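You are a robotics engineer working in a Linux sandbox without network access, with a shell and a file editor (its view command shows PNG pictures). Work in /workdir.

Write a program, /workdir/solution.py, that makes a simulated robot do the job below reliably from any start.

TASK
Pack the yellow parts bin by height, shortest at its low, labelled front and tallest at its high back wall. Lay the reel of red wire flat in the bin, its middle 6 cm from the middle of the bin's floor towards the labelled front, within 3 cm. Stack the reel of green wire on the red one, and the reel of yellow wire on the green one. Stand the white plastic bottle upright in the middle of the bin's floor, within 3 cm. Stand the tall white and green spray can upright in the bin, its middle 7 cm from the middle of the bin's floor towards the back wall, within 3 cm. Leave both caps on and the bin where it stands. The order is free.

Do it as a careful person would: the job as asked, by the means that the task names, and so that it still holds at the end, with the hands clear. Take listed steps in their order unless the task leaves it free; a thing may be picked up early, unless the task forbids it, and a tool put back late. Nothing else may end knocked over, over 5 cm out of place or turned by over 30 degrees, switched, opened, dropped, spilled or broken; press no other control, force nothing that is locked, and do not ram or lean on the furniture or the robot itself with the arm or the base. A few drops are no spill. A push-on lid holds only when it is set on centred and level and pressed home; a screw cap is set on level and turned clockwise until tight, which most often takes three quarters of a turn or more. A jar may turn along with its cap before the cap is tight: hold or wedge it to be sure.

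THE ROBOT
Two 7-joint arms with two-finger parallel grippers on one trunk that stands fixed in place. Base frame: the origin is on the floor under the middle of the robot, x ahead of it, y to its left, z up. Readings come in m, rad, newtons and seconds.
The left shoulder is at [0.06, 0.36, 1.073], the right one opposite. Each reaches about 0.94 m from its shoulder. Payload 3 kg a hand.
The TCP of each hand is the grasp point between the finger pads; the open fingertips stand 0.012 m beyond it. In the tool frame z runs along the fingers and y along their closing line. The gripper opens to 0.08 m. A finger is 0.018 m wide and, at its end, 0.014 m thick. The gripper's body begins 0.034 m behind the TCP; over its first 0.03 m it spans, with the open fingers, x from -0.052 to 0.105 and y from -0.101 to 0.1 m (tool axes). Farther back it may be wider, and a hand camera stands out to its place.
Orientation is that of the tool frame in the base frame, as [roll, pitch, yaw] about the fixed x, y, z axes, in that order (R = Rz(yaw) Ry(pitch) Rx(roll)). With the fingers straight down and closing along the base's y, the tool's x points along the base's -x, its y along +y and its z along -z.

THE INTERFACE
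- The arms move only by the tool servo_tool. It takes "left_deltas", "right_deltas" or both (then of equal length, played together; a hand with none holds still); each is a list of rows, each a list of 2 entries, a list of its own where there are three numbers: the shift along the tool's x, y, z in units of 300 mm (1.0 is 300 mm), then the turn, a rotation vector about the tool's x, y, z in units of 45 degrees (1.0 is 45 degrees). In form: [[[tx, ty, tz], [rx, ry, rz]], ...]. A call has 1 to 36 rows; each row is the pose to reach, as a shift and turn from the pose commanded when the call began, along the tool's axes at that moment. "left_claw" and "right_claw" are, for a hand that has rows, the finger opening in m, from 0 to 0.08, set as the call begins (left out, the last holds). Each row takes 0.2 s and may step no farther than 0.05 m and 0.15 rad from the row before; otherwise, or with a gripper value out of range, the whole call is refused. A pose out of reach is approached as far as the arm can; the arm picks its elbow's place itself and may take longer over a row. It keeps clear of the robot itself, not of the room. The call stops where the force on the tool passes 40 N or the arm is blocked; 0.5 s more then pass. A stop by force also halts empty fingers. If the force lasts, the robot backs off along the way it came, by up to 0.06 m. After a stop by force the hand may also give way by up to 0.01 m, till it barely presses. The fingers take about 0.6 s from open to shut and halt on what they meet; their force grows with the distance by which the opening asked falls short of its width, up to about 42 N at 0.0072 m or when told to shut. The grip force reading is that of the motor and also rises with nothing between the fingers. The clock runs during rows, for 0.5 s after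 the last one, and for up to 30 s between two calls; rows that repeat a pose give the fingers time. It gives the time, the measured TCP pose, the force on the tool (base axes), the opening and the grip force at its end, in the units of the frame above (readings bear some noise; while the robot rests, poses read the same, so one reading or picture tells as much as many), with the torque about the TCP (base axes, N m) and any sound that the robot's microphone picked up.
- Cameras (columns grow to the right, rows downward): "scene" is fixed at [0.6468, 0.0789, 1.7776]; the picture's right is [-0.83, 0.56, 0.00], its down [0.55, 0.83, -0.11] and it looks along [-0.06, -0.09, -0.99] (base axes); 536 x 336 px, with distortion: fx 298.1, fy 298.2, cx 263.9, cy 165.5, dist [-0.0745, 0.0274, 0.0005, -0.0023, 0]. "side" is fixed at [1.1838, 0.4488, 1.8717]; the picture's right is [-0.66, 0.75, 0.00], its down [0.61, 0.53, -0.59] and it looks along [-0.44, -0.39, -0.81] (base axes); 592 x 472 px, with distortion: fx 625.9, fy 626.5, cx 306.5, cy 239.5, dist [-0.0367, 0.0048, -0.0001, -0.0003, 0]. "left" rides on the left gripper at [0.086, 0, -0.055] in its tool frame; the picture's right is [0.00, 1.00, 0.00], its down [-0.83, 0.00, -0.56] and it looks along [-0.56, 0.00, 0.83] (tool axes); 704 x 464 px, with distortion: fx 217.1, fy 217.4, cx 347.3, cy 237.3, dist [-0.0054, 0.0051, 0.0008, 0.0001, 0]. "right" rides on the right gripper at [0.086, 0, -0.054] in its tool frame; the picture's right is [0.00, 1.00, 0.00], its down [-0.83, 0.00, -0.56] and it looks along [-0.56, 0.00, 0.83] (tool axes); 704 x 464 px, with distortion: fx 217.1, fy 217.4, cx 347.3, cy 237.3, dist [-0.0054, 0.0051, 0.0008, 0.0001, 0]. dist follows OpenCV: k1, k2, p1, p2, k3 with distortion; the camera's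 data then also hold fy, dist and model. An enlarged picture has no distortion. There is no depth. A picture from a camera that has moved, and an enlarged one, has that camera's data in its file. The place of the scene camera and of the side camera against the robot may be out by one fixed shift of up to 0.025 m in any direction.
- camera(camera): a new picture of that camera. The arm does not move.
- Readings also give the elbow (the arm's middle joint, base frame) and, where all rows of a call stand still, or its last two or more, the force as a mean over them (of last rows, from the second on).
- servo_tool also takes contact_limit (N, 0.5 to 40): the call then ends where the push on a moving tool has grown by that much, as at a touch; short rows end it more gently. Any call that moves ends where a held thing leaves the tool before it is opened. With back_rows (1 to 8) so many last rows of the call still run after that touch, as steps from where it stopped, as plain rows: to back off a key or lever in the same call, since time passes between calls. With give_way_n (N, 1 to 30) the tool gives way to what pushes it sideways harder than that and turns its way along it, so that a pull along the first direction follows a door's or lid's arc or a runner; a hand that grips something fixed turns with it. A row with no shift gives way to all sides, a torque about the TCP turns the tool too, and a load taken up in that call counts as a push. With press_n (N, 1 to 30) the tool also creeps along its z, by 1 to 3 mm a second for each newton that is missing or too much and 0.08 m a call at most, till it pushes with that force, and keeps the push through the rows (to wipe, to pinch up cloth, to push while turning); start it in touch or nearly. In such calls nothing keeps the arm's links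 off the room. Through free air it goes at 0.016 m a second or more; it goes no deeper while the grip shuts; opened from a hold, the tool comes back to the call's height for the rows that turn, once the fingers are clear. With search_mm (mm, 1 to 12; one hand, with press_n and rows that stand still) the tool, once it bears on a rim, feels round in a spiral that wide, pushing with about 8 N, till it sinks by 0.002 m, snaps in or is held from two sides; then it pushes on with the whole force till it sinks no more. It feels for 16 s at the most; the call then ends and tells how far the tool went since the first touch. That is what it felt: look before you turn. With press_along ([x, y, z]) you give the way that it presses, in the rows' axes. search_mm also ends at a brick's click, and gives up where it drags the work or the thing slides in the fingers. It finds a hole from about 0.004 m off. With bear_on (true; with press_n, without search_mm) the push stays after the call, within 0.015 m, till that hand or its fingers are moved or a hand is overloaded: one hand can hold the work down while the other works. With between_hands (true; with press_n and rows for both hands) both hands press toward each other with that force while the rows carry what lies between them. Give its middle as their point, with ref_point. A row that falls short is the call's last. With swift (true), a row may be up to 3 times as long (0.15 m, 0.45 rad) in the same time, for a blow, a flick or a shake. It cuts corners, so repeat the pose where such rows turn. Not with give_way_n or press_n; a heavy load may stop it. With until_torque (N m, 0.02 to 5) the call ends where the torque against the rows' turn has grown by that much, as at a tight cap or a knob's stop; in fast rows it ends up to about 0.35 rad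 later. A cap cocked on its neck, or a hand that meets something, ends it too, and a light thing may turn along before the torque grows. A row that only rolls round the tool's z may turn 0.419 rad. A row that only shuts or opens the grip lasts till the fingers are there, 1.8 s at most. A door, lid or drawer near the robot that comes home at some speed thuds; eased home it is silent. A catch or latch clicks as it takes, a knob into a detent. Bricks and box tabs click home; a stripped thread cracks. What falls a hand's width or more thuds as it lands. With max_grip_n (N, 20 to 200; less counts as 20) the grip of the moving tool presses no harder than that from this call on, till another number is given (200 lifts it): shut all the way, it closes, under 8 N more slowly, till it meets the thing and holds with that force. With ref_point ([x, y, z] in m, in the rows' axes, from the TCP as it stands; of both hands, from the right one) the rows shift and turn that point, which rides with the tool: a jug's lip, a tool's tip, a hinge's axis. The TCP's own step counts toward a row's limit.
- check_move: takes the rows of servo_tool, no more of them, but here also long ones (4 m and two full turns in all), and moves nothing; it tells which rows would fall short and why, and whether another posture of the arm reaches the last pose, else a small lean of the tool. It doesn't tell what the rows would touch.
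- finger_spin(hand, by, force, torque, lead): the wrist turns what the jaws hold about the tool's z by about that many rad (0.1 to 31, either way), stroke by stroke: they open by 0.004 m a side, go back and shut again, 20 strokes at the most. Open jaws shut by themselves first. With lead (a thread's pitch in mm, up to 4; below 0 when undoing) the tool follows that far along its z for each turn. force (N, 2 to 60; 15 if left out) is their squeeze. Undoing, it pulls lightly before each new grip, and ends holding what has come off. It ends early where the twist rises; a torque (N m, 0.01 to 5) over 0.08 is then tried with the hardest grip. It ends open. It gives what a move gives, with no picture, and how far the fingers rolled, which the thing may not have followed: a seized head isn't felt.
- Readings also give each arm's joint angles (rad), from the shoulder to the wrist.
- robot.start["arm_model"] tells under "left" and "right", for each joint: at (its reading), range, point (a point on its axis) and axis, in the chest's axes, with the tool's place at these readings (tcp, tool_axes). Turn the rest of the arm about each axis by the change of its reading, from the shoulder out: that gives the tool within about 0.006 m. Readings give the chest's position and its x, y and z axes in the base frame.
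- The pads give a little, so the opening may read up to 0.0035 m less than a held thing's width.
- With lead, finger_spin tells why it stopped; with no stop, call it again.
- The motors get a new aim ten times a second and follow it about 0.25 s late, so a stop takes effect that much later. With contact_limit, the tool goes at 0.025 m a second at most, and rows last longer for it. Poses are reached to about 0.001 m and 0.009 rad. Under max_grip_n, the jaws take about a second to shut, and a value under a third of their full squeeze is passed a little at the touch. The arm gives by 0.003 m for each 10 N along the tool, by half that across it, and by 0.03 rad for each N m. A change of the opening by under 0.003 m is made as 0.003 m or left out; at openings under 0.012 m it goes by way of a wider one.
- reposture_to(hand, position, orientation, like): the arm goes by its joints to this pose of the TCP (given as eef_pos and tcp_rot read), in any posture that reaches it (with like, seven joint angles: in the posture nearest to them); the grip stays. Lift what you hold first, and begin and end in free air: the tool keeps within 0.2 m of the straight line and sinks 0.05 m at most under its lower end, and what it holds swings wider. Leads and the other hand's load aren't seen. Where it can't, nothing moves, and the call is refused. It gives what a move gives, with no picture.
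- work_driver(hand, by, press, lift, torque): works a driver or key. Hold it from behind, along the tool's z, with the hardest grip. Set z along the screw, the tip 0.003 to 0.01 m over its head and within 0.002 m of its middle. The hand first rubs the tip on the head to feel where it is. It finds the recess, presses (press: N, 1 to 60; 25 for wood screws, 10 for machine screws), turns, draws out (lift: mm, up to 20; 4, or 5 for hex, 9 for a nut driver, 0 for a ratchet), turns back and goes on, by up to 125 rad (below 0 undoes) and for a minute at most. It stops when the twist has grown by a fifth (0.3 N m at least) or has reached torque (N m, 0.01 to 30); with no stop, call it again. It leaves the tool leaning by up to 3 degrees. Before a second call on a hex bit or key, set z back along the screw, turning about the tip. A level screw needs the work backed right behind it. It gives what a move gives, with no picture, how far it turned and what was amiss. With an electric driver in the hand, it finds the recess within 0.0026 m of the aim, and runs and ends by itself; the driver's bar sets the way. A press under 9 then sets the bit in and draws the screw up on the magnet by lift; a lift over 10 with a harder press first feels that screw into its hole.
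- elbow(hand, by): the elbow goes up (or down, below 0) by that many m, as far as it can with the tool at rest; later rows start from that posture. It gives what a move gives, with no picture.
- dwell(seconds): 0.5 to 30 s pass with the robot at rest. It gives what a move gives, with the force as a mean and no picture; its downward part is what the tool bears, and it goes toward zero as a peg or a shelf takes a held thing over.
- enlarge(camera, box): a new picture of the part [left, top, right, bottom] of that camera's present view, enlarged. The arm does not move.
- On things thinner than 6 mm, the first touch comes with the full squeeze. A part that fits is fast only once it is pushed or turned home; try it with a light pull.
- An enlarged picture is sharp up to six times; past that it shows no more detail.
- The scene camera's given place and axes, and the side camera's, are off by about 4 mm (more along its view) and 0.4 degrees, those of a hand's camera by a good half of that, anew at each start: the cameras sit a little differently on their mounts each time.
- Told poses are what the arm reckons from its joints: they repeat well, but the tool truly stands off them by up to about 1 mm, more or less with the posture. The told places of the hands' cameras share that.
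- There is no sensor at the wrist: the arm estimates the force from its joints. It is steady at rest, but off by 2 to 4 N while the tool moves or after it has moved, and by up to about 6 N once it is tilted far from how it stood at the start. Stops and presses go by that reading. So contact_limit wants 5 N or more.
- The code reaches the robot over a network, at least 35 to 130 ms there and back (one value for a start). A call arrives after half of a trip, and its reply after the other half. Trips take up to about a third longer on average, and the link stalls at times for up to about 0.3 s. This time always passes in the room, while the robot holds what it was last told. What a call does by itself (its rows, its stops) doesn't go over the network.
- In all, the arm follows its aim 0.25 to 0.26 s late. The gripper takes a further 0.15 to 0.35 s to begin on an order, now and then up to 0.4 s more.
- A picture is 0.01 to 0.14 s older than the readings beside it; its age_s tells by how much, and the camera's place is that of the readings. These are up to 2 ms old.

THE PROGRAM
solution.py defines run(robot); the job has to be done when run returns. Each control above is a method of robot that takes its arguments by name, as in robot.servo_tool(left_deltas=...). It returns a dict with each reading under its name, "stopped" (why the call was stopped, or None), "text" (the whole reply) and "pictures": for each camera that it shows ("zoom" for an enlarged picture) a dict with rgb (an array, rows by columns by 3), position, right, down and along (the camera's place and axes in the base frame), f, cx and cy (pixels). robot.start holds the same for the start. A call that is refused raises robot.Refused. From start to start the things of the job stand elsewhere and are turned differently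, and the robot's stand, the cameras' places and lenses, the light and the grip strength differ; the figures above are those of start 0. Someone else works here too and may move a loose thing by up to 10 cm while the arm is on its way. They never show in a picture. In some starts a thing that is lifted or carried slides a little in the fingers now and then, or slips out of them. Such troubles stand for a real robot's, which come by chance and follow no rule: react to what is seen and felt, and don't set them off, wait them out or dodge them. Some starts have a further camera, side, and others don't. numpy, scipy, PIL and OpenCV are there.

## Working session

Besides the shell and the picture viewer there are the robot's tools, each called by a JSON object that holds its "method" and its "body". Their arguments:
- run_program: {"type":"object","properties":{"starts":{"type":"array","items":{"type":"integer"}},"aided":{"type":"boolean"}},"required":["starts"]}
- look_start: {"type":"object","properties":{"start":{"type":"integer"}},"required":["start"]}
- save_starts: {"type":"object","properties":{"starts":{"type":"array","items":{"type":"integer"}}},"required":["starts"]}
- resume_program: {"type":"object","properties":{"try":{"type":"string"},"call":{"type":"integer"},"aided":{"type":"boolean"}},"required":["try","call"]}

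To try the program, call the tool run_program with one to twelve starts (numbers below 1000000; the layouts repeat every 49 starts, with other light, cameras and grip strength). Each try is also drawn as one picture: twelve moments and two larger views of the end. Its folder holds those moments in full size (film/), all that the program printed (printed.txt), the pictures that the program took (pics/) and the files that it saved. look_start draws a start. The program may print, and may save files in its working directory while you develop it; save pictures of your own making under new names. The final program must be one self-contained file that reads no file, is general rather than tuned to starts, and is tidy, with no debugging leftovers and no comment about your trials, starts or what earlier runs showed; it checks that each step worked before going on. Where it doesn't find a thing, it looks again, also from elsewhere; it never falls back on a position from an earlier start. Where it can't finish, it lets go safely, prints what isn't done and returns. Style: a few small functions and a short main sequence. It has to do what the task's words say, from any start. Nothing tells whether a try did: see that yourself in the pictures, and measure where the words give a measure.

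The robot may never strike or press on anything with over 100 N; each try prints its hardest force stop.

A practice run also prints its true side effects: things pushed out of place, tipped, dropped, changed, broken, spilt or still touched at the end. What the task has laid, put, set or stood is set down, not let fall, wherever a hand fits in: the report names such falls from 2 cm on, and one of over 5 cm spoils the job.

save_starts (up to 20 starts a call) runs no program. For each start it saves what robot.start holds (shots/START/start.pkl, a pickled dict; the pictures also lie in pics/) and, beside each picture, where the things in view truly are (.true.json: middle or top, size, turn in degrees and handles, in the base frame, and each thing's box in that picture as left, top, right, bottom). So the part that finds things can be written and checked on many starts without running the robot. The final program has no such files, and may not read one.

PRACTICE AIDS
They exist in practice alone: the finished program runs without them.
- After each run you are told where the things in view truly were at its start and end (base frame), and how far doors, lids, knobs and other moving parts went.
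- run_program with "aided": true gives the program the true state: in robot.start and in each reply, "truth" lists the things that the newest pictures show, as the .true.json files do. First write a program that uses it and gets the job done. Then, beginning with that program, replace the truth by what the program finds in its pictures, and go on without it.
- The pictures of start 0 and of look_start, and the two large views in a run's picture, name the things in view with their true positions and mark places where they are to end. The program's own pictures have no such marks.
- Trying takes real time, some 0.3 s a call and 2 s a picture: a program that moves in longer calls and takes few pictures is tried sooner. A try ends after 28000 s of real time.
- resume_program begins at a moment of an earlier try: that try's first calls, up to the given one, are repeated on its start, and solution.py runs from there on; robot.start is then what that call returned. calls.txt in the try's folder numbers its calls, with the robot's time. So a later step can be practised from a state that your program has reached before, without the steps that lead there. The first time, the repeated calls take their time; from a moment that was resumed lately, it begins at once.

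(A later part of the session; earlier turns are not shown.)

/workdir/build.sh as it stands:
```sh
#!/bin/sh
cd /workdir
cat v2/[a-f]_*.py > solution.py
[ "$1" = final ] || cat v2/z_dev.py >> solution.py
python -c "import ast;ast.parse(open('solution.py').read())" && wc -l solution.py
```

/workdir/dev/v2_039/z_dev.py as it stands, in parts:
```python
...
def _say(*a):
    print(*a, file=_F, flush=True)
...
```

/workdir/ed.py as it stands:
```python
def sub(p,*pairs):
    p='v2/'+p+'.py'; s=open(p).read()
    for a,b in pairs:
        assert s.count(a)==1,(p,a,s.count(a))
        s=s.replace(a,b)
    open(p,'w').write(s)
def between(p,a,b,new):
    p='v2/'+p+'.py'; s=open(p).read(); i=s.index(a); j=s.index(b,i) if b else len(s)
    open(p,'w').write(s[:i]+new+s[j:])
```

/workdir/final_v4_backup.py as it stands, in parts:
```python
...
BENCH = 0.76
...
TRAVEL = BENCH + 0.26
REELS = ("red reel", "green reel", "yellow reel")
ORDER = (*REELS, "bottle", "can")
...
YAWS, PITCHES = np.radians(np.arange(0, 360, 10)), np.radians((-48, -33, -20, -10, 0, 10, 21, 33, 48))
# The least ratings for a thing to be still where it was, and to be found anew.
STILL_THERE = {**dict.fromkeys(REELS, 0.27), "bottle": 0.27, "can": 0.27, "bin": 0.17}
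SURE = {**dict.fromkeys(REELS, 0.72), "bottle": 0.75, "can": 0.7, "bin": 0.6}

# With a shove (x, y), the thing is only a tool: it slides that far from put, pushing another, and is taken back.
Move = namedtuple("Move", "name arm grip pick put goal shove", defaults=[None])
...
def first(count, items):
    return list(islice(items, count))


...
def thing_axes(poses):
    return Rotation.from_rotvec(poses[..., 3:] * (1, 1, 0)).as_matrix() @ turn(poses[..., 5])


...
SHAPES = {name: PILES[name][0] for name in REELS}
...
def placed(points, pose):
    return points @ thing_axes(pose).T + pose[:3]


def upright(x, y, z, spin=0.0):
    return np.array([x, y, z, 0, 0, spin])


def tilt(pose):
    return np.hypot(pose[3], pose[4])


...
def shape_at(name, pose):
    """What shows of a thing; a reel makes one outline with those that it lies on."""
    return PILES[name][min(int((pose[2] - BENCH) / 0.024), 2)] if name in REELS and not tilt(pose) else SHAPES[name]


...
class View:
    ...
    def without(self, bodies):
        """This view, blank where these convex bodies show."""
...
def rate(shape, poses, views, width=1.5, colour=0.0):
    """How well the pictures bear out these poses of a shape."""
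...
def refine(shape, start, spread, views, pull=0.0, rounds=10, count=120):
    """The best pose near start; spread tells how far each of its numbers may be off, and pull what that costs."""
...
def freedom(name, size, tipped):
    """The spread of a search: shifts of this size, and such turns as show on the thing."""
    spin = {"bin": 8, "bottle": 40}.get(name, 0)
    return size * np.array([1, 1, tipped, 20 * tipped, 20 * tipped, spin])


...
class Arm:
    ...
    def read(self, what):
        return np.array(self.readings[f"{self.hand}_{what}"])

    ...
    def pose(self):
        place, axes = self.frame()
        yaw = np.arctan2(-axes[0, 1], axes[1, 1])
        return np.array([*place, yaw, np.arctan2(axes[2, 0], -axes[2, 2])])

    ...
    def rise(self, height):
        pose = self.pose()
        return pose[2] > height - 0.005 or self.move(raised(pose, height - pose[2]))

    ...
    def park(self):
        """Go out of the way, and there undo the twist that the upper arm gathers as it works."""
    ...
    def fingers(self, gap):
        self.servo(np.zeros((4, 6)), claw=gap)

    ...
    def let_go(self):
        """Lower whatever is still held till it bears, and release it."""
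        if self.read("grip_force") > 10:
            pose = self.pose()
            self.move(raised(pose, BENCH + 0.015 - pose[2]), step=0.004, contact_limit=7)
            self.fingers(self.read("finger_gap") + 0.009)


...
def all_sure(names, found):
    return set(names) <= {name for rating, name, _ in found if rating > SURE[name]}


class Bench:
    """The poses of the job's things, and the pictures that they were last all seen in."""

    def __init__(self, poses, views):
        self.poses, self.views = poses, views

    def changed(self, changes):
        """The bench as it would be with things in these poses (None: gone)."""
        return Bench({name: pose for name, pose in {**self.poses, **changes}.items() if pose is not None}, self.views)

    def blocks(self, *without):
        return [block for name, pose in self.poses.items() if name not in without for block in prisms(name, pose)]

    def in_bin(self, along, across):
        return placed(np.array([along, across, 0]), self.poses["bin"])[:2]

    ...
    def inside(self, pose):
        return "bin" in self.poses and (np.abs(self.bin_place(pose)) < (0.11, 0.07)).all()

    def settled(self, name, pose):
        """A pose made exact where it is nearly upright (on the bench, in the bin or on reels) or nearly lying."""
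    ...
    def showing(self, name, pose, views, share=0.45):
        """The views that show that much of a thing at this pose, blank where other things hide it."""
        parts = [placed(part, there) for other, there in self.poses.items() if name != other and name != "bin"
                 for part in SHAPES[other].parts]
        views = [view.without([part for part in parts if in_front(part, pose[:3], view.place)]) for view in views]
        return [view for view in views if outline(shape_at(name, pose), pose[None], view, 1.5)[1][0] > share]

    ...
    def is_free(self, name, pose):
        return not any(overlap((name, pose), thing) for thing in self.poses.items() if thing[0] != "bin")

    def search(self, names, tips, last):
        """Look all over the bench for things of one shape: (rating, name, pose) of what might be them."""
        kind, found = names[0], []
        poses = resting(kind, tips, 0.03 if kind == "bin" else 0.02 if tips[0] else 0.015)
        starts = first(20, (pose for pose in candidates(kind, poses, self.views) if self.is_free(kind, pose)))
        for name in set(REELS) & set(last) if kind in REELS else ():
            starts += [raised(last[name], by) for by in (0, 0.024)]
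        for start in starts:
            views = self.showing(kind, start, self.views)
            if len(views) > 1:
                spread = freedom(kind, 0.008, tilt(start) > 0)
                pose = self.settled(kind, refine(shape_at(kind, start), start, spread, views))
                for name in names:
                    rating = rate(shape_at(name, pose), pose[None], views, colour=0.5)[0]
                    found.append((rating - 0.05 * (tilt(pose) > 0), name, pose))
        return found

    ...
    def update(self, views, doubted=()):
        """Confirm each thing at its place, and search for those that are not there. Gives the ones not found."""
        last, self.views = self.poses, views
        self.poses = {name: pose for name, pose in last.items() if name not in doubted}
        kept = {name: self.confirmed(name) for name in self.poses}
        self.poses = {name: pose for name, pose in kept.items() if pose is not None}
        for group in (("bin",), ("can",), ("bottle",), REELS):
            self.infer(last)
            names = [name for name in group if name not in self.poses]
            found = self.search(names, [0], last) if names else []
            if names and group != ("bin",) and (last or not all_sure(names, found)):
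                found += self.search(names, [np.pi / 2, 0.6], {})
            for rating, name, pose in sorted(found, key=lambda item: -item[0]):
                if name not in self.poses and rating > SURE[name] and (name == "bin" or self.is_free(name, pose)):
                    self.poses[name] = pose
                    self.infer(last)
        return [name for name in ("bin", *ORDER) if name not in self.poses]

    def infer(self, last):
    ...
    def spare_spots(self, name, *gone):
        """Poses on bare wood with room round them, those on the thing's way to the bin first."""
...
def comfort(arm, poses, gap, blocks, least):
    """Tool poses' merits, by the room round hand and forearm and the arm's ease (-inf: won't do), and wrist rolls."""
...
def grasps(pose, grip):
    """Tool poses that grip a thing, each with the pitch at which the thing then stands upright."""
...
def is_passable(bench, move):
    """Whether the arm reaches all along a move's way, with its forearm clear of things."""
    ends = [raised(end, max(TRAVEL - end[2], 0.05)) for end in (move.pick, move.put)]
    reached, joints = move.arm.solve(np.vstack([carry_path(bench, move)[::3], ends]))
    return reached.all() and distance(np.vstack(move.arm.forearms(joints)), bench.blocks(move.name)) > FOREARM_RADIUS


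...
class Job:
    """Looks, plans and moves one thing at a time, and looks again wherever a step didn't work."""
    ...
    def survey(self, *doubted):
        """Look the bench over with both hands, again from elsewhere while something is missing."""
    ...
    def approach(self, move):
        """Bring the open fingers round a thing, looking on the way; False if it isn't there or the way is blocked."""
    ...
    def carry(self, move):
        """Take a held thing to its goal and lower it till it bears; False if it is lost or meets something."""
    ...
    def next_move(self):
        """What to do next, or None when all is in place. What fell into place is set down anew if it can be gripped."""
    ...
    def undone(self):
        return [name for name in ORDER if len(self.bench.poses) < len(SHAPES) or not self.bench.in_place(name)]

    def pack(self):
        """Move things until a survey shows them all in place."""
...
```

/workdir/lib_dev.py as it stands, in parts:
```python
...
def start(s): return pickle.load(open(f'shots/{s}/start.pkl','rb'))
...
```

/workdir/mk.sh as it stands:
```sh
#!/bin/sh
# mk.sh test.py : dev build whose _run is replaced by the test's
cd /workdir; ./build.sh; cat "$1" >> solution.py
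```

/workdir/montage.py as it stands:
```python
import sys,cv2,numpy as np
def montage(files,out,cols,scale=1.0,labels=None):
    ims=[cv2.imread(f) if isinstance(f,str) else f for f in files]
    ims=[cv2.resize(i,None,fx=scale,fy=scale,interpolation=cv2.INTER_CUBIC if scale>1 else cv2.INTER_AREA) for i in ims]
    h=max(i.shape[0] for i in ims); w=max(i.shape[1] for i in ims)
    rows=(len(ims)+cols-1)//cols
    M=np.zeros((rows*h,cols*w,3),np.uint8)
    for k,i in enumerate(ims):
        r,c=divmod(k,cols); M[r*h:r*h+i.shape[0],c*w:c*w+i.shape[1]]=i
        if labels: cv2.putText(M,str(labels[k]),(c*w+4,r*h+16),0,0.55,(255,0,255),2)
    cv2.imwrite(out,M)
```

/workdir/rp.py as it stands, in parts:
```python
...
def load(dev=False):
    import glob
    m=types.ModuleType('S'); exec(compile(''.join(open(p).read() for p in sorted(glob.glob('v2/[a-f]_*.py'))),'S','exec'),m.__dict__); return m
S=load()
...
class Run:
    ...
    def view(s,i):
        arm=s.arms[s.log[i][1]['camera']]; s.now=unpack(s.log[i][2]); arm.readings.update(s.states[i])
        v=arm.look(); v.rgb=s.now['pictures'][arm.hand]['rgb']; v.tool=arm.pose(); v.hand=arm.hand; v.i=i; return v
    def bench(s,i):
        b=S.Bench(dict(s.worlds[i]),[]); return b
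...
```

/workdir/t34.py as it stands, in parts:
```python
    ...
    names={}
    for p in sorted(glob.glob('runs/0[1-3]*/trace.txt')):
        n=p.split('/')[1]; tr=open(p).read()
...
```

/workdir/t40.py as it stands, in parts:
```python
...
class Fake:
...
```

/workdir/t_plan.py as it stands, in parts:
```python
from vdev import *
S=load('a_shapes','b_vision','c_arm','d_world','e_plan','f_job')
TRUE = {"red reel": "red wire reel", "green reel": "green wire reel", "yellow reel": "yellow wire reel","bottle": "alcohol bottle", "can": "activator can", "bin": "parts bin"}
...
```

```bash
cd /workdir && grep -H "^SURVEY" runs/*/trace.txt | grep -E "(red|gre|yel) [^|]*tilt" | sed 's/runs\///; s/\/trace.txt//' | cut -c1-230; echo; for f in dev/r[1-6].py; do echo "== $f"; cat $f | cut -c1-170 | head -30; done
```

```text
009_start1:SURVEY 6s missing ['red reel', 'green reel'] doubted ((),): red ? | gre ? | yel -3,-3,-53 tilt 29/0.0 | bot 1,1 a-13 | can 1,-0 | bin 6,1 a0
009_start1:SURVEY 6s missing ['green reel'] doubted (['red reel', 'green reel'],): red -0,-0 | gre ? | yel -3,-6,-41 tilt 13/0.0 | bot -0,2 a-4 | can 0,0 | bin 1,-1 a-0
009_start1:SURVEY 6s missing ['red reel', 'green reel'] doubted (['green reel'],): red ? | gre ? | yel -6,-3,-50 tilt 29/0.0 | bot -2,3 a-1 | can 0,0 | bin 1,0 a-0
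009_start1:SURVEY 6s missing ['red reel'] doubted (['red reel', 'green reel'],): red ? | gre 316,-75,-28 | yel -11,-3,-55 tilt 59/0.0 | bot 1,1 a-1 | can 1,-0 | bin 6,1 a0
011_start52:SURVEY 10s missing [] doubted ((),): red -0,1 tilt 177/0.0 | gre -2,-2 | yel -0,1 | bot 2,0 a-1 | can 0,2 | bin 2,0 a-1
011_start65:SURVEY 9s missing [] doubted (('yellow reel',),): red 0,-1 | gre -2,-0 | yel 1,1 tilt 180/0.0 | bot 3,-0 a1 | can 3,-1 | bin 4,-1 a0
011_start67:SURVEY 9s missing [] doubted (('red reel',),): red -0,0 tilt 180/0.0 | gre -2,-2 | yel -3,-1 | bot 3,-1 a-9 | can 4,-0 | bin -0,-1 a0
011_start86:SURVEY 10s missing [] doubted ((),): red -1,1,-4 tilt 177/0.0 | gre -1,1 | yel -1,1 | bot 1,1 a-2 | can 2,-0 | bin 0,2 a1
014_start66:SURVEY 9s missing [] doubted ((),): red 0,0 | gre -1,-1 | yel 0,-0,-3 tilt 10/0.0 | bot 2,-2 a2 | can 2,-3 | bin 1,-0 a0
015_start76:SURVEY 12s missing [] doubted (('yellow reel',),): red -1,-3 | gre -2,-1 | yel -0,-1 tilt 90/90.0 | bot -0,-1 a-1 | can -0,-0 | bin 2,-1 a0
015_start76:SURVEY 12s missing [] doubted (('yellow reel',),): red -1,-3 | gre -2,-1 | yel -2,-1 tilt 90/90.0 | bot -0,-1 a-1 | can -0,-0 | bin 2,-1 a0
015_start76:SURVEY 12s missing [] doubted (('yellow reel',),): red -1,-3 | gre -2,-1 | yel -2,-1 tilt 90/90.0 | bot -0,-1 a-1 | can -0,-0 | bin 2,-1 a0
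015_start76:SURVEY 12s missing [] doubted (('yellow reel',),): red -1,-3 | gre -2,-1 | yel -2,-1 tilt 90/90.0 | bot -0,-1 a-1 | can -0,-0 | bin 2,-1 a0
015_start76:SURVEY 11s missing [] doubted (('yellow reel',),): red -1,-3 | gre -2,-1 | yel -1,-2 tilt 90/90.0 | bot -0,-1 a-1 | can -0,-0 | bin 2,-1 a0
015_start78:SURVEY 13s missing [] doubted ((),): red -0,-1,-6 tilt 21/0.0 | gre -1,-1 | yel -2,4 | bot 0,-0 a-0 | can 1,-0 | bin 0,1 a-0
015_start81:SURVEY 13s missing [] doubted (('red reel',),): red -2,2 tilt 0/180.0 | gre -2,-3 | yel -4,2 | bot -2,2 a2 | can -2,1 | bin -0,1 a-1
015_start81:SURVEY 13s missing [] doubted (('red reel',),): red -4,2 tilt 0/180.0 | gre -2,-3 | yel -4,2 | bot -2,2 a2 | can -2,1 | bin -0,1 a-1
015_start81:SURVEY 12s missing [] doubted (('red reel',),): red -3,2 tilt 0/180.0 | gre -2,-3 | yel -4,2 | bot -2,2 a2 | can -2,1 | bin -0,1 a-1
015_start81:SURVEY 13s missing [] doubted (('red reel',),): red -3,1 tilt 0/180.0 | gre -2,-3 | yel -4,2 | bot -2,2 a2 | can -2,1 | bin -0,1 a-1
015_start81:SURVEY 12s missing [] doubted (('yellow reel',),): red -2,3 tilt 0/180.0 | gre -1,4 | yel -1,0 | bot -2,2 a2 | can -2,1 | bin -0,1 a-1
015_start81:SURVEY 1s missing [] doubted ((),): red -2,3 tilt 0/180.0 | gre -2,4 | yel -0,0 | bot -1,1 a-1 | can 1,1 | bin -0,1 a-1
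016_start99:SURVEY 10s missing [] doubted (('green reel',),): red -3,-9 | gre 1,-2 tilt 0/180.0 | yel 1,-1 | bot 1,-1 a-1 | can 1,-1 | bin 0,1 a-0
025_start39:SURVEY 9s missing [] doubted (('yellow reel',),): red -2,-1 | gre -2,-1 | yel 0,-1 tilt 0/180.0 | bot 2,-0 a-1 | can 1,0 | bin -0,-1 a0
025_start39:SURVEY 1s missing [] doubted ((),): red -2,-1 | gre -3,-1 | yel -0,-4 tilt 0/180.0 | bot -3,-0 a1 | can -3,1 | bin -0,-1 a0
031_start39:SURVEY 12s missing [] doubted (('red reel',),): red -1,-1,-2 tilt 25/152.0 | gre 1,-2 | yel -2,0 | bot 1,-0 a-1 | can 1,-0 | bin 1,-0 a-0
031_start39:SURVEY 12s missing [] doubted (('red reel',),): red -1,0 tilt 0/180.0 | gre 1,-1 | yel -2,0 | bot 1,-0 a-1 | can 1,-0 | bin 0,-0 a0
031_start39:SURVEY 11s missing [] doubted (('green reel',),): red -1,-2 tilt 0/180.0 | gre 0,0 | yel -2,0 | bot 1,-0 a-1 | can 1,-0 | bin 1,-0 a-0
031_start39:SURVEY 52s missing [] doubted (('bottle',),): red -1,-2 tilt 0/180.0 | gre -3,1 | yel -1,-3 | bot 2,-1 a-3 | can 1,-0 | bin 1,-0 a-0
031_start39:SURVEY 1s missing [] doubted ((),): red -1,-2 tilt 0/180.0 | gre -3,1 | yel -1,-3 | bot 2,2 a-0 | can -1,2 | bin 0,-0 a-0

== dev/r1.py
FORCE, EXTRA = 200, 0.02
def _run(p):
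    job = _resumed(p, '016_start98', 123)
    arm = job.arms[0]
    arm.servo(np.zeros((7, 6)), claw=0, max_grip_n=FORCE)
    put = np.array([0.784, 0.1, 0.931, 6.989, -0.58])
    move = Move('can', arm, 0.0755, arm.pose(), put, None)
    path = carry_path(job.bench, move, arm.read("joint angles")[6])
    path[:, 2] += EXTRA
    print(arm.read('finger_gap'), arm.read('grip_force'))
    arm.follow(path, step=0.02)
    print(_r(arm.pose()), arm.read('finger_gap'))
    arm.fingers(0.08); arm.rise(1.15); arm.look()
    print(_r(_W['can']))
== dev/r2.py
def _run(p):
    job = _resumed(p, '016_start103', 62)
    arm = job.arms[0]
    for lift, pitch in [(0.053, -0.576)] * 3 + [(0.053, 0)] * 2 + [(0.033, 0)] * 2 + [(0.033, -0.576)] * 3:
        arm.look(); c = _W['can'].copy()
        if c[3] > 3: break
        way = 1 if c[1] < -0.3 else -1
        pick = np.array([c[0], c[1], 0.927, 0, pitch])
        arm.rise(1.0); arm.move(raised(pick, 0.07), claw=0.07); arm.move(pick, step=0.02); arm.fingers(0)
        g = arm.read('finger_gap')
        arm.move(raised(pick, lift), step=0.02)
        arm.move(raised(pick, lift) + (0, 0.12 * way, 0, 0, 0), step=0.02, claw=0.0525)
        arm.fingers(0.08); arm.rise(1.03); arm.move(np.array([c[0] + 0.03, c[1], 1.05, 0, 0])); arm.look()
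        print(lift, pitch, way, round(float(g), 4), _r(_W['can'] - c))
== dev/r3.py
def _run(p):
    job = _resumed(p, '016_start103', 67)
    for arm in job.arms:
        print(arm.hand, arm.read('grip_force'), _r(arm.pose()))
        arm.let_go()
        print(arm.read('finger_gap'), _r(arm.pose()))
        arm.park()
== dev/r4.py
def _run(p):
    job = _resumed(p, '025_start39', 18)
    arm = job.arms[0]
    job.bench.poses['red reel'] = upright(*arm.pose()[:2], FLOOR + .012)
    pose = arm.pose(); pose[:2] = job.bench.in_bin(*_SPOT)
    arm.move(pose, step=0.02); arm.move(raised(pose, 0.825 - pose[2]), step=0.004, contact_limit=7)
    arm.fingers(0.062); job.fallen.add('red reel')
    job.survey('red reel')
    try:
        job.pack()
    except Stuck as e:
        print('Stuck', e)
    print(job.undone())
_SPOT = (-0.03, -0.016)
== dev/r5.py
_carry = Job.carry
_SPOTS = [(-0.038, 0.017), (-0.034, 0.016), (-0.025, 0.027), (-0.04, 0.022)]
def _astray(self, move):
    if move.name != 'red reel' or getattr(self, 'astray', 0) or not self.bench.inside(move.goal):
        return _carry(self, move)
    self.astray, arm = 1, move.arm
    u, v = _SPOTS[int(self.bench.poses['green reel'][0] * 1e5) % 4]
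    put = move.put.copy(); put[:2] = self.bench.in_bin(u, abs(v) * np.sign(self.bench.bin_place(move.goal)[1]))
    if not arm.follow(carry_path(self.bench, move._replace(put=put), arm.read("joint angles")[6]), step=0.02):
        return False
    arm.move(raised(put, 0.02), step=0.004, contact_limit=7)
    _say('ASTRAY', u, v); print('astray', u, v)
    arm.fingers(0.062)
    return False
Job.carry = _astray
== dev/r6.py
def _run(p):
    from PIL import Image
    job = _resumed(p, '025_start39', 17)
    r, l = job.arms
    def shot(arm, point, name, half=45):
        pic = p.camera(camera=arm.hand)['pictures'][arm.hand]
        c = View(pic).pixels(np.array(point))
        box = [int(c[0] - half), int(c[1] - half), int(c[0] + half), int(c[1] + half)]
        Image.fromarray(p.robot.enlarge(camera=arm.hand, box=box)['pictures']['zoom']['rgb']).save(name)
    r.rise(1.0)
    r.move([0.6, -0.2, 1.0, np.pi / 2, 0])
    l.move([0.55, 0.25, 1.02, -np.pi / 2, 0])
    for k, (pr, pl) in enumerate(((0, -1.0), (-0.9, -1.0))):
        r.move([0.55, -0.06, 1.0, np.pi / 2, pr], step=0.02)
        l.move([0.55, 0.07, 1.04, -np.pi / 2, pl], step=0.02, contact_limit=9)
        place, axes = r.frame()
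        print(_r(r.pose()), _r(l.pose()), r.read('finger_gap'))
        shot(l, place + axes[:, 2] * 0.013, f'look{k}.png')
```

```bash
cd /workdir && cat > t42.py <<'EOF'
"""Look-alikes: the best wrong candidates in a try's last survey, and how they rated in its first."""
from rp import *
import glob, multiprocessing as mp
def surveys(R):
    L=R.looks; out=[]; k=0
    while k+3<len(L):
        a,b,c,d=L[k:k+4]
        if b==a+1 and d==c+1:
            s=[a,b,c,d]; k+=4
            if out and k<len(L) and L[k]-d<=5 and not (k+1<len(L) and L[k+1]==L[k]+1): s.append(L[k]); k+=1
            out.append(s)
        else: k+=1
    return out
def truth(R,i):
    w=R.worlds[i]; P={n:S.upright(*p[:3],p[5]) for n,p in w.items()}; P['bin'][2]=S.BENCH+.0625; return P
def one(name):
    R=Run(name); ss=surveys(R)
    if len(ss)<2 or len(R.worlds[ss[0][-1]])<6: return name,None
    v0=[R.view(i) for i in ss[0]]; P0=truth(R,ss[0][-1])
    bare=[v.without([S.placed(part,p) for n,p in P0.items() if n!='bin' for part in S.SHAPES[n].parts]) for v in v0]
    b=S.Bench(truth(R,ss[-1][-1]),[R.view(i) for i in ss[-1]]); out=[]
    for names in (['green reel','red reel','yellow reel'],['bottle'],['can']):
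        for tips in ([0],[np.pi/2,.6]):
            for r,n,p in b.search(names,tips,{}):
                if b.is_free(n,p):
                    sh=S.shape_at(n,p)
                    out.append((n,r,p,S.rate(sh,p[None],bare)[0],S.rate(sh,p[None],bare,colour=.5)[0],b.inside(p)))
    return name,out
if __name__=='__main__':
    names={}
    for p in sorted(glob.glob('runs/0[1-3]*/trace.txt')):
        n=p.split('/')[1]; tr=open(p).read()
        if tr.startswith('    1 t') and int(tr.split()[1][1:])<10 and tr.count('SURVEY')>1 and 'red [' not in tr and 'tilt' not in tr:
            names[int(n.split('start')[1])%49]=n
    names=[names[k] for k in sorted(names)][::2]; print(len(names),flush=True); res={}
    with mp.Pool(2) as P:
        for n,out in P.imap(one,names):
            if not out: continue
            res[n]=out; pickle.dump(res,open('dev/alike.pkl','wb'))
            print(n,' | '.join(f"{k[:3]} {max([o[1] for o in out if o[0]==k],default=0):.2f}>{max([o[1]-o[3] for o in out if o[0]==k],default=0):.2f}" for k in S.ORDER),flush=True)
EOF
OMP_NUM_THREADS=1 OPENBLAS_NUM_THREADS=1 timeout 570 python t42.py
```

```text
20
010_start49 red 0.48>0.24 | gre 0.81>0.47 | yel 0.48>0.24 | bot 0.85>0.46 | can 0.67>0.49
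038_start101 red 0.44>0.13 | gre 0.81>0.53 | yel 0.44>0.13 | bot 0.84>0.46 | can 0.70>0.49
016_start103 red 0.43>0.20 | gre 0.81>0.52 | yel 0.43>0.20 | bot 0.80>0.49 | can 0.72>0.44
037_start203 red 0.49>0.26 | gre 0.82>0.47 | yel 0.49>0.26 | bot 0.84>0.52 | can 0.65>0.45
021_start107 red 0.45>0.09 | gre 0.77>0.45 | yel 0.45>0.09 | bot 0.82>0.48 | can 0.72>0.44
021_start109 red 0.45>0.27 | gre 0.79>0.45 | yel 0.45>0.27 | bot 0.86>0.49 | can 0.71>0.35
021_start111 red 0.46>0.16 | gre 0.77>0.55 | yel 0.46>0.16 | bot 0.86>0.54 | can 0.65>0.42
021_start113 red 0.43>0.27 | gre 0.79>0.50 | yel 0.43>0.27 | bot 0.84>0.57 | can 0.71>0.34
021_start115 red 0.43>0.11 | gre 0.75>0.55 | yel 0.43>0.10 | bot 0.83>0.48 | can 0.73>0.38
021_start117 red 0.43>0.06 | gre 0.79>0.48 | yel 0.43>0.08 | bot 0.85>0.54 | can 0.62>0.40
```

```bash
cd /workdir && cat > t43.py <<'EOF'
"""Ratings of the true things, first and later surveys."""
from t42 import *
def best(b,n,w):
    starts=[S.upright(*w[:3],w[5])] if w[3]<.3 or (n in S.REELS and w[3]>2.9) else [np.array([*w[:3],-w[3]*np.sin(a),w[3]*np.cos(a),a+s]) for a in np.arange(0,6.2,np.pi/4) for s in ((0,np.pi/2) if n=='bottle' else (0,))]
    out=(0,None,[])
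    for st in starts:
        if n=='can' and S.tilt(st):
            st=st.copy(); st[2]-=.015; st[:3]+=S.thing_axes(st)[:,2]*.015
        if n=='bottle' and S.tilt(st): st=st.copy(); st[2]-=.0015
        views=b.showing(n,st,b.views)
        if len(views)<2: continue
        p=b.settled(n,S.refine(S.shape_at(n,st),st,S.freedom(n,.008,S.tilt(st)>0),views))
        r=S.rate(S.shape_at(n,p),p[None],views,colour=.5)[0]-.05*(S.tilt(p)>0)
        if r>out[0]: out=(r,p,views)
    return out
def one(name):
    R=Run(name); ss=surveys(R); out=[]
    if not ss or len(R.worlds[ss[0][-1]])<6: return name,out
    P0=truth(R,ss[0][-1])
    for k,s in enumerate(ss):
        w=R.worlds[s[-1]]; odd=[n for n in S.ORDER if w[n][3]>.3]
        if k and not odd and k!=len(ss)-1: continue
        views=[R.view(i) for i in s]
        if k==0: bare=[v.without([S.placed(part,p) for n,p in P0.items() if n!='bin' for part in S.SHAPES[n].parts]) for v in views]
        for n in (S.ORDER if k in (0,len(ss)-1) else odd):
            P=truth(R,s[-1]); b=S.Bench({m:p for m,p in P.items() if m!=n and m not in odd},views)
            r,p,vs=best(b,n,w[n])
            if p is not None: out.append((k,n,r,S.rate(S.shape_at(n,p),p[None],bare)[0],S.tilt(p),b.inside(p),len(vs)))
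    return name,out
if __name__=='__main__':
    names={}; odd=[]
    for p in sorted(glob.glob('runs/0[1-3]*/trace.txt')):
        n=p.split('/')[1]; tr=open(p).read()
        if tr.startswith('    1 t') and int(tr.split()[1][1:])<10 and 'SURVEY' in tr and 'red [' not in tr:
            if 'tilt' in tr: odd.append(n)
            else: names[int(n.split('start')[1])%49]=n
    res={}
    with mp.Pool(2) as P:
        for n,out in P.imap(one,odd+list(names.values())): res[n]=out; pickle.dump(res,open('dev/true.pkl','wb'))
EOF
OMP_NUM_THREADS=1 OPENBLAS_NUM_THREADS=1 timeout 570 python t43.py; python - <<'EOF'
import pickle,numpy as np
res=pickle.load(open('/workdir/dev/true.pkl','rb')); print(len(res))
rows=[(name,*o) for name,out in res.items() for o in out]
for n in ("red reel","green reel","yellow reel","bottle","can"):
    a=sorted(r[3] for r in rows if r[2]==n and r[1]==0); print(n,'first',len(a),np.round(a[:6],2),round(np.median(a),2))
    a=sorted(r[3]-r[4] for r in rows if r[2]==n and r[1]>0 and r[6] and not r[5]); print('   packed',len(a),np.round(a[:6],2),round(np.median(a),2),'before max',max(r[4] for r in rows if r[2]==n and r[1]>0).round(2))
for r in rows:
    if r[1]>0 and (r[5] or not r[6]): print(r[0],r[1],r[2],round(r[3],2),round(r[4],2),round(r[5],2),r[6],r[7])
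EOF
```

```text
56
red reel first 56 [0.7  0.78 0.82 0.88 0.88 0.89] 1.02
   packed 3 [0.87 0.93 1.11] 0.93 before max 0.02
green reel first 56 [0.84 0.89 0.91 0.97 0.97 0.98] 1.17
   packed 3 [0.5  0.86 0.94] 0.86 before max 0.0
yellow reel first 56 [0.74 0.78 0.82 0.82 0.82 0.82] 0.89
   packed 51 [0.53 0.63 0.68 0.68 0.74 0.76] 0.84 before max 0.08
bottle first 56 [0.92 0.93 0.93 0.96 0.96 0.97] 1.03
   packed 49 [0.97 0.98 0.99 1.   1.   1.01] 1.08 before max 0.12
can first 56 [0.96 0.97 0.98 1.   1.01 1.03] 1.15
   packed 47 [0.64 0.7  0.72 0.73 0.73 0.74] 0.81 before max 0.15
010_start52 3 bottle 0.88 0.05 1.35 True 3
010_start52 4 bottle 0.88 0.06 1.24 True 5
010_start52 5 bottle 0.89 0.06 1.21 True 5
010_start52 6 bottle 0.9 0.06 1.21 True 5
010_start52 7 bottle 0.88 0.06 1.23 True 5
010_start52 8 bottle 0.89 0.06 1.19 True 5
010_start52 9 bottle 0.89 0.06 1.21 True 5
010_start52 10 bottle 0.89 0.1 0.54 True 5
010_start52 10 can 0.74 0.04 1.57 False 4
010_start52 11 bottle 0.9 0.05 1.33 True 3
010_start52 11 can 0.76 0.04 1.57 False 4
011_start52 1 red reel 1.16 0.02 0.0 False 4
011_start52 1 green reel 1.24 0.0 0.0 False 5
011_start52 1 yellow reel 0.98 0.0 0.0 False 4
011_start52 1 bottle 1.03 0.0 0.0 False 5
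011_start52 1 can 1.04 0.0 0.0 False 4
011_start65 2 yellow reel 0.87 -0.01 0.0 False 3
011_start65 2 bottle 1.07 0.0 0.0 False 5
011_start65 2 can 1.25 0.0 0.0 False 4
011_start66 1 bottle 0.86 0.01 1.57 False 4
011_start66 1 can 1.26 0.0 0.0 False 3
011_start67 1 green reel 1.01 0.0 0.0 False 4
011_start67 1 yellow reel 0.99 0.0 0.0 False 3
011_start67 1 bottle 1.13 0.0 0.0 False 4
011_start67 1 can 1.14 0.0 0.0 False 4
011_start86 1 red reel 1.13 -0.02 0.0 False 5
011_start86 1 green reel 1.24 0.0 0.0 False 5
011_start86 1 yellow reel 0.91 0.0 0.0 False 4
011_start86 1 bottle 1.01 0.0 0.0 False 5
011_start86 1 can 1.14 0.0 0.0 False 4
014_start66 10 can 1.17 0.05 1.57 False 4
014_start70 1 can 0.94 0.12 1.04 False 4
014_start70 10 can 0.57 0.01 0.0 False 4
014_start72 2 bottle 0.88 0.04 1.57 False 4
015_start76 3 yellow reel 0.97 0.06 1.57 False 2
015_start76 4 yellow reel 1.02 0.07 1.57 False 2
015_start76 5 yellow reel 1.04 0.08 1.57 False 2
015_start76 6 yellow reel 0.97 0.06 1.57 False 2
015_start76 7 yellow reel 1.02 0.08 1.57 False 2
015_start81 1 red reel 1.17 -0.01 0.0 False 4
015_start81 2 red reel 1.2 -0.01 0.0 False 4
015_start81 3 red reel 1.14 0.0 0.0 False 4
015_start81 4 red reel 1.12 -0.02 0.0 False 4
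016_start101 2 can 0.95 0.1 1.22 False 5
016_start98 4 can 1.12 0.01 1.57 False 5
016_start99 2 yellow reel 0.83 0.0 0.0 False 3
016_start99 2 bottle 1.02 0.0 0.0 False 5
016_start99 2 can 1.18 0.0 0.0 False 4
025_start39 3 yellow reel 0.94 0.02 0.0 False 3
031_start39 1 red reel 1.05 -0.01 0.4 False 4
031_start39 2 red reel 0.97 -0.01 0.0 False 4
```

```bash
cd /workdir && python - <<'EOF'
from ed import *
import glob,re
for p in sorted(glob.glob('v2/[a-f]_*.py')):
    s=open(p).read()
    for k in ('SURE','STILL_THERE'):
        for m in re.finditer(k,s): print(p,k,s[:m.start()].count('\n')+1)
sub('a_shapes',('''# The least ratings for a thing to be still where it was, and to be found anew.
STILL_THERE = {**dict.fromkeys(REELS, 0.27), "bottle": 0.27, "can": 0.27, "bin": 0.17}
SURE = {**dict.fromkeys(REELS, 0.72), "bottle": 0.75, "can": 0.7, "bin": 0.6}
''','''# The least ratings for a thing to be still where it was, and to be found anew; and what clutter may add to the latter.
STILL_THERE = {**dict.fromkeys(ORDER, 0.27), "bin": 0.17}
SURE = 0.6
CLUTTER = {"red reel": 0.1, "green reel": 0.18, "yellow reel": 0.1, "bottle": 0.23, "can": 0.18, "bin": 0.0}
'''))
sub('d_world',
('if rating > SURE[name]}','if rating > SURE}'),
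('rating > SURE[name] and','rating > SURE and'),
('''    """The poses of the job's things, and the pictures that they were last all seen in."""

    def __init__(self, poses, views):
        self.poses, self.views = poses, views
''','''    """The poses of the job's things, the views that they were last all seen in, and views of all the rest (bare)."""

    def __init__(self, poses, views):
        self.poses, self.views, self.bare = poses, views, []
'''),
('''    def in_bin(self, along, across):''','''    def parts(self, *without):
        return [placed(part, pose) for name, pose in self.poses.items() if name not in without
                for part in SHAPES[name].parts]

    def in_bin(self, along, across):'''),
('''        parts = [placed(part, there) for other, there in self.poses.items() if name != other and name != "bin"
                 for part in SHAPES[other].parts]
''','''        parts = [] if name == "bin" else self.parts(name)
'''),
('''    def search(self, names, tips, last):''','''    def rating(self, name, pose, views):
        """How surely a thing is at this pose; an outline that the bare bench has there too belongs to a look-alike."""
        shape = shape_at(name, pose)
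        clutter = rate(shape, pose[None], self.bare)[0] if self.bare else CLUTTER[name]
        return rate(shape, pose[None], views, colour=0.5)[0] - clutter - 0.05 * (tilt(pose) > 0)

    def search(self, names, tips, last):'''),
('''                for name in names:
                    rating = rate(shape_at(name, pose), pose[None], views, colour=0.5)[0]
                    found.append((rating - 0.05 * (tilt(pose) > 0), name, pose))
''','''                found += [(self.rating(name, pose, views), name, pose) for name in names]
'''),
('''        return [name for name in ("bin", *ORDER) if name not in self.poses]
''','''        missing = [name for name in ("bin", *ORDER) if name not in self.poses]
        if not missing and not self.bare:
            self.bare = [view.without(self.parts()) for view in views]
        return missing
'''))
EOF
cat > dev/r8.py <<'EOF'
def _on_edge(job, name, rnd):
    b = job.bench; blocks = b.blocks(name)
    spots = b.spare_spots(name); rnd.shuffle(spots)
    for spot in spots[:8]:
        for arm in sorted(job.arms, key=lambda a: -a.side * b.poses[name][1]):
            picks, _ = grasps(b.poses[name], 0.007); picks = picks[np.abs(picks[:, 4]) > 0.8]
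            take, _ = comfort(arm, picks, 0.069, blocks, 0.004)
            for i in np.argsort(-take)[:3]:
                if not np.isfinite(take[i]): break
                pitch = picks[i, 4] - np.sign(picks[i, 4]) * np.pi / 2
                puts = np.array([(*spot[:2], BENCH + 0.027, y, pitch) for y in YAWS])
                leave, _ = comfort(arm, puts, 0.062, blocks, 0.006)
                ok = np.flatnonzero(np.isfinite(leave)); rnd.shuffle(ok)
                for j in ok[:4]:
                    m = Move(name, arm, 0.007, picks[i], puts[j], None)
                    if is_passable(b, m):
                        if not job.approach(m): return False
                        m = m._replace(pick=arm.pose()); arm.fingers(0); job.carry(m); arm.fingers(0.066); arm.rise(TRAVEL)
                        _say('EDGE', name, _r(m.put)); job.fallen.add(name); job.survey(name); return True
def _run(p):
    job = Job(p)
    try:
        job.survey()
        rnd = np.random.default_rng(int(job.bench.poses['can'][0] * 1e6))
        for name in ('green reel', ('red reel', 'yellow reel')[rnd.integers(2)]):
            print(name, _on_edge(job, name, rnd))
        job.pack()
    except Stuck as e:
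        print('Stuck', e)
    for arm in job.arms:
        arm.let_go(); arm.park()
    print(job.undone())
EOF
./mk.sh dev/r8.py
cat > t44.py <<'EOF'
from t40 import *
run='039_start293'
j=S.Job(Fake(293))
print(j.bench.update([view(run,n) for n in ('003_right','004_left','008_right','009_left')]))
j.bench.poses['red reel']=S.upright(0.609,0.014,0.776)
print(j.bench.update([view(run,n) for n in ('042_right','043_left','047_right','048_left','051_left')],('green reel',)))
print(j.bench.poses.get('green reel'))
j.planner.mishaps=1; j.fallen={'green reel'}
for _ in range(12):
    t=time.time(); m=j.next_move()
    if not m: break
    print(m.name,m.arm.hand,m.grip,m.pick.round(2),m.put.round(2),round(time.time()-t)); j.bench.poses[m.name]=m.goal; j.fallen.discard(m.name)
EOF
python t44.py 2>&1 | tail -20
```

```text
v2/a_shapes.py SURE 34
v2/a_shapes.py STILL_THERE 33
v2/d_world.py SURE 6
v2/d_world.py SURE 108
v2/d_world.py STILL_THERE 60
1106 solution.py
[]
[]
[ 0.69510643 -0.53871142  0.78679511  1.11915873 -1.10221815  3.92699082]
can right 0.0755 [ 0.73 -0.58  0.93  0.   -0.17] [ 0.7  -0.35  0.93  6.64 -0.17] 23
green reel right 0.007 [ 0.69 -0.54  0.79  0.79 -0.58] [ 0.68 -0.49  0.78 10.13  0.99] 9
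green reel right 0.007 [ 0.68 -0.49  0.78  4.01  0.37] [6.100e-01 1.000e-02 8.100e-01 1.118e+01 3.700e-01] 2
yellow reel left 0.007 [0.61 0.24 0.78 5.06 0.  ] [6.1e-01 1.0e-02 8.3e-01 1.1e+01 0.0e+00] 2
bottle right 0.0495 [ 0.73 -0.2   0.87  3.14  0.  ] [0.67 0.   0.87 9.43 0.  ] 1
can right 0.0755 [ 0.7  -0.35  0.93  5.06  0.  ] [ 0.73  0.    0.93 11.88  0.  ] 1
```

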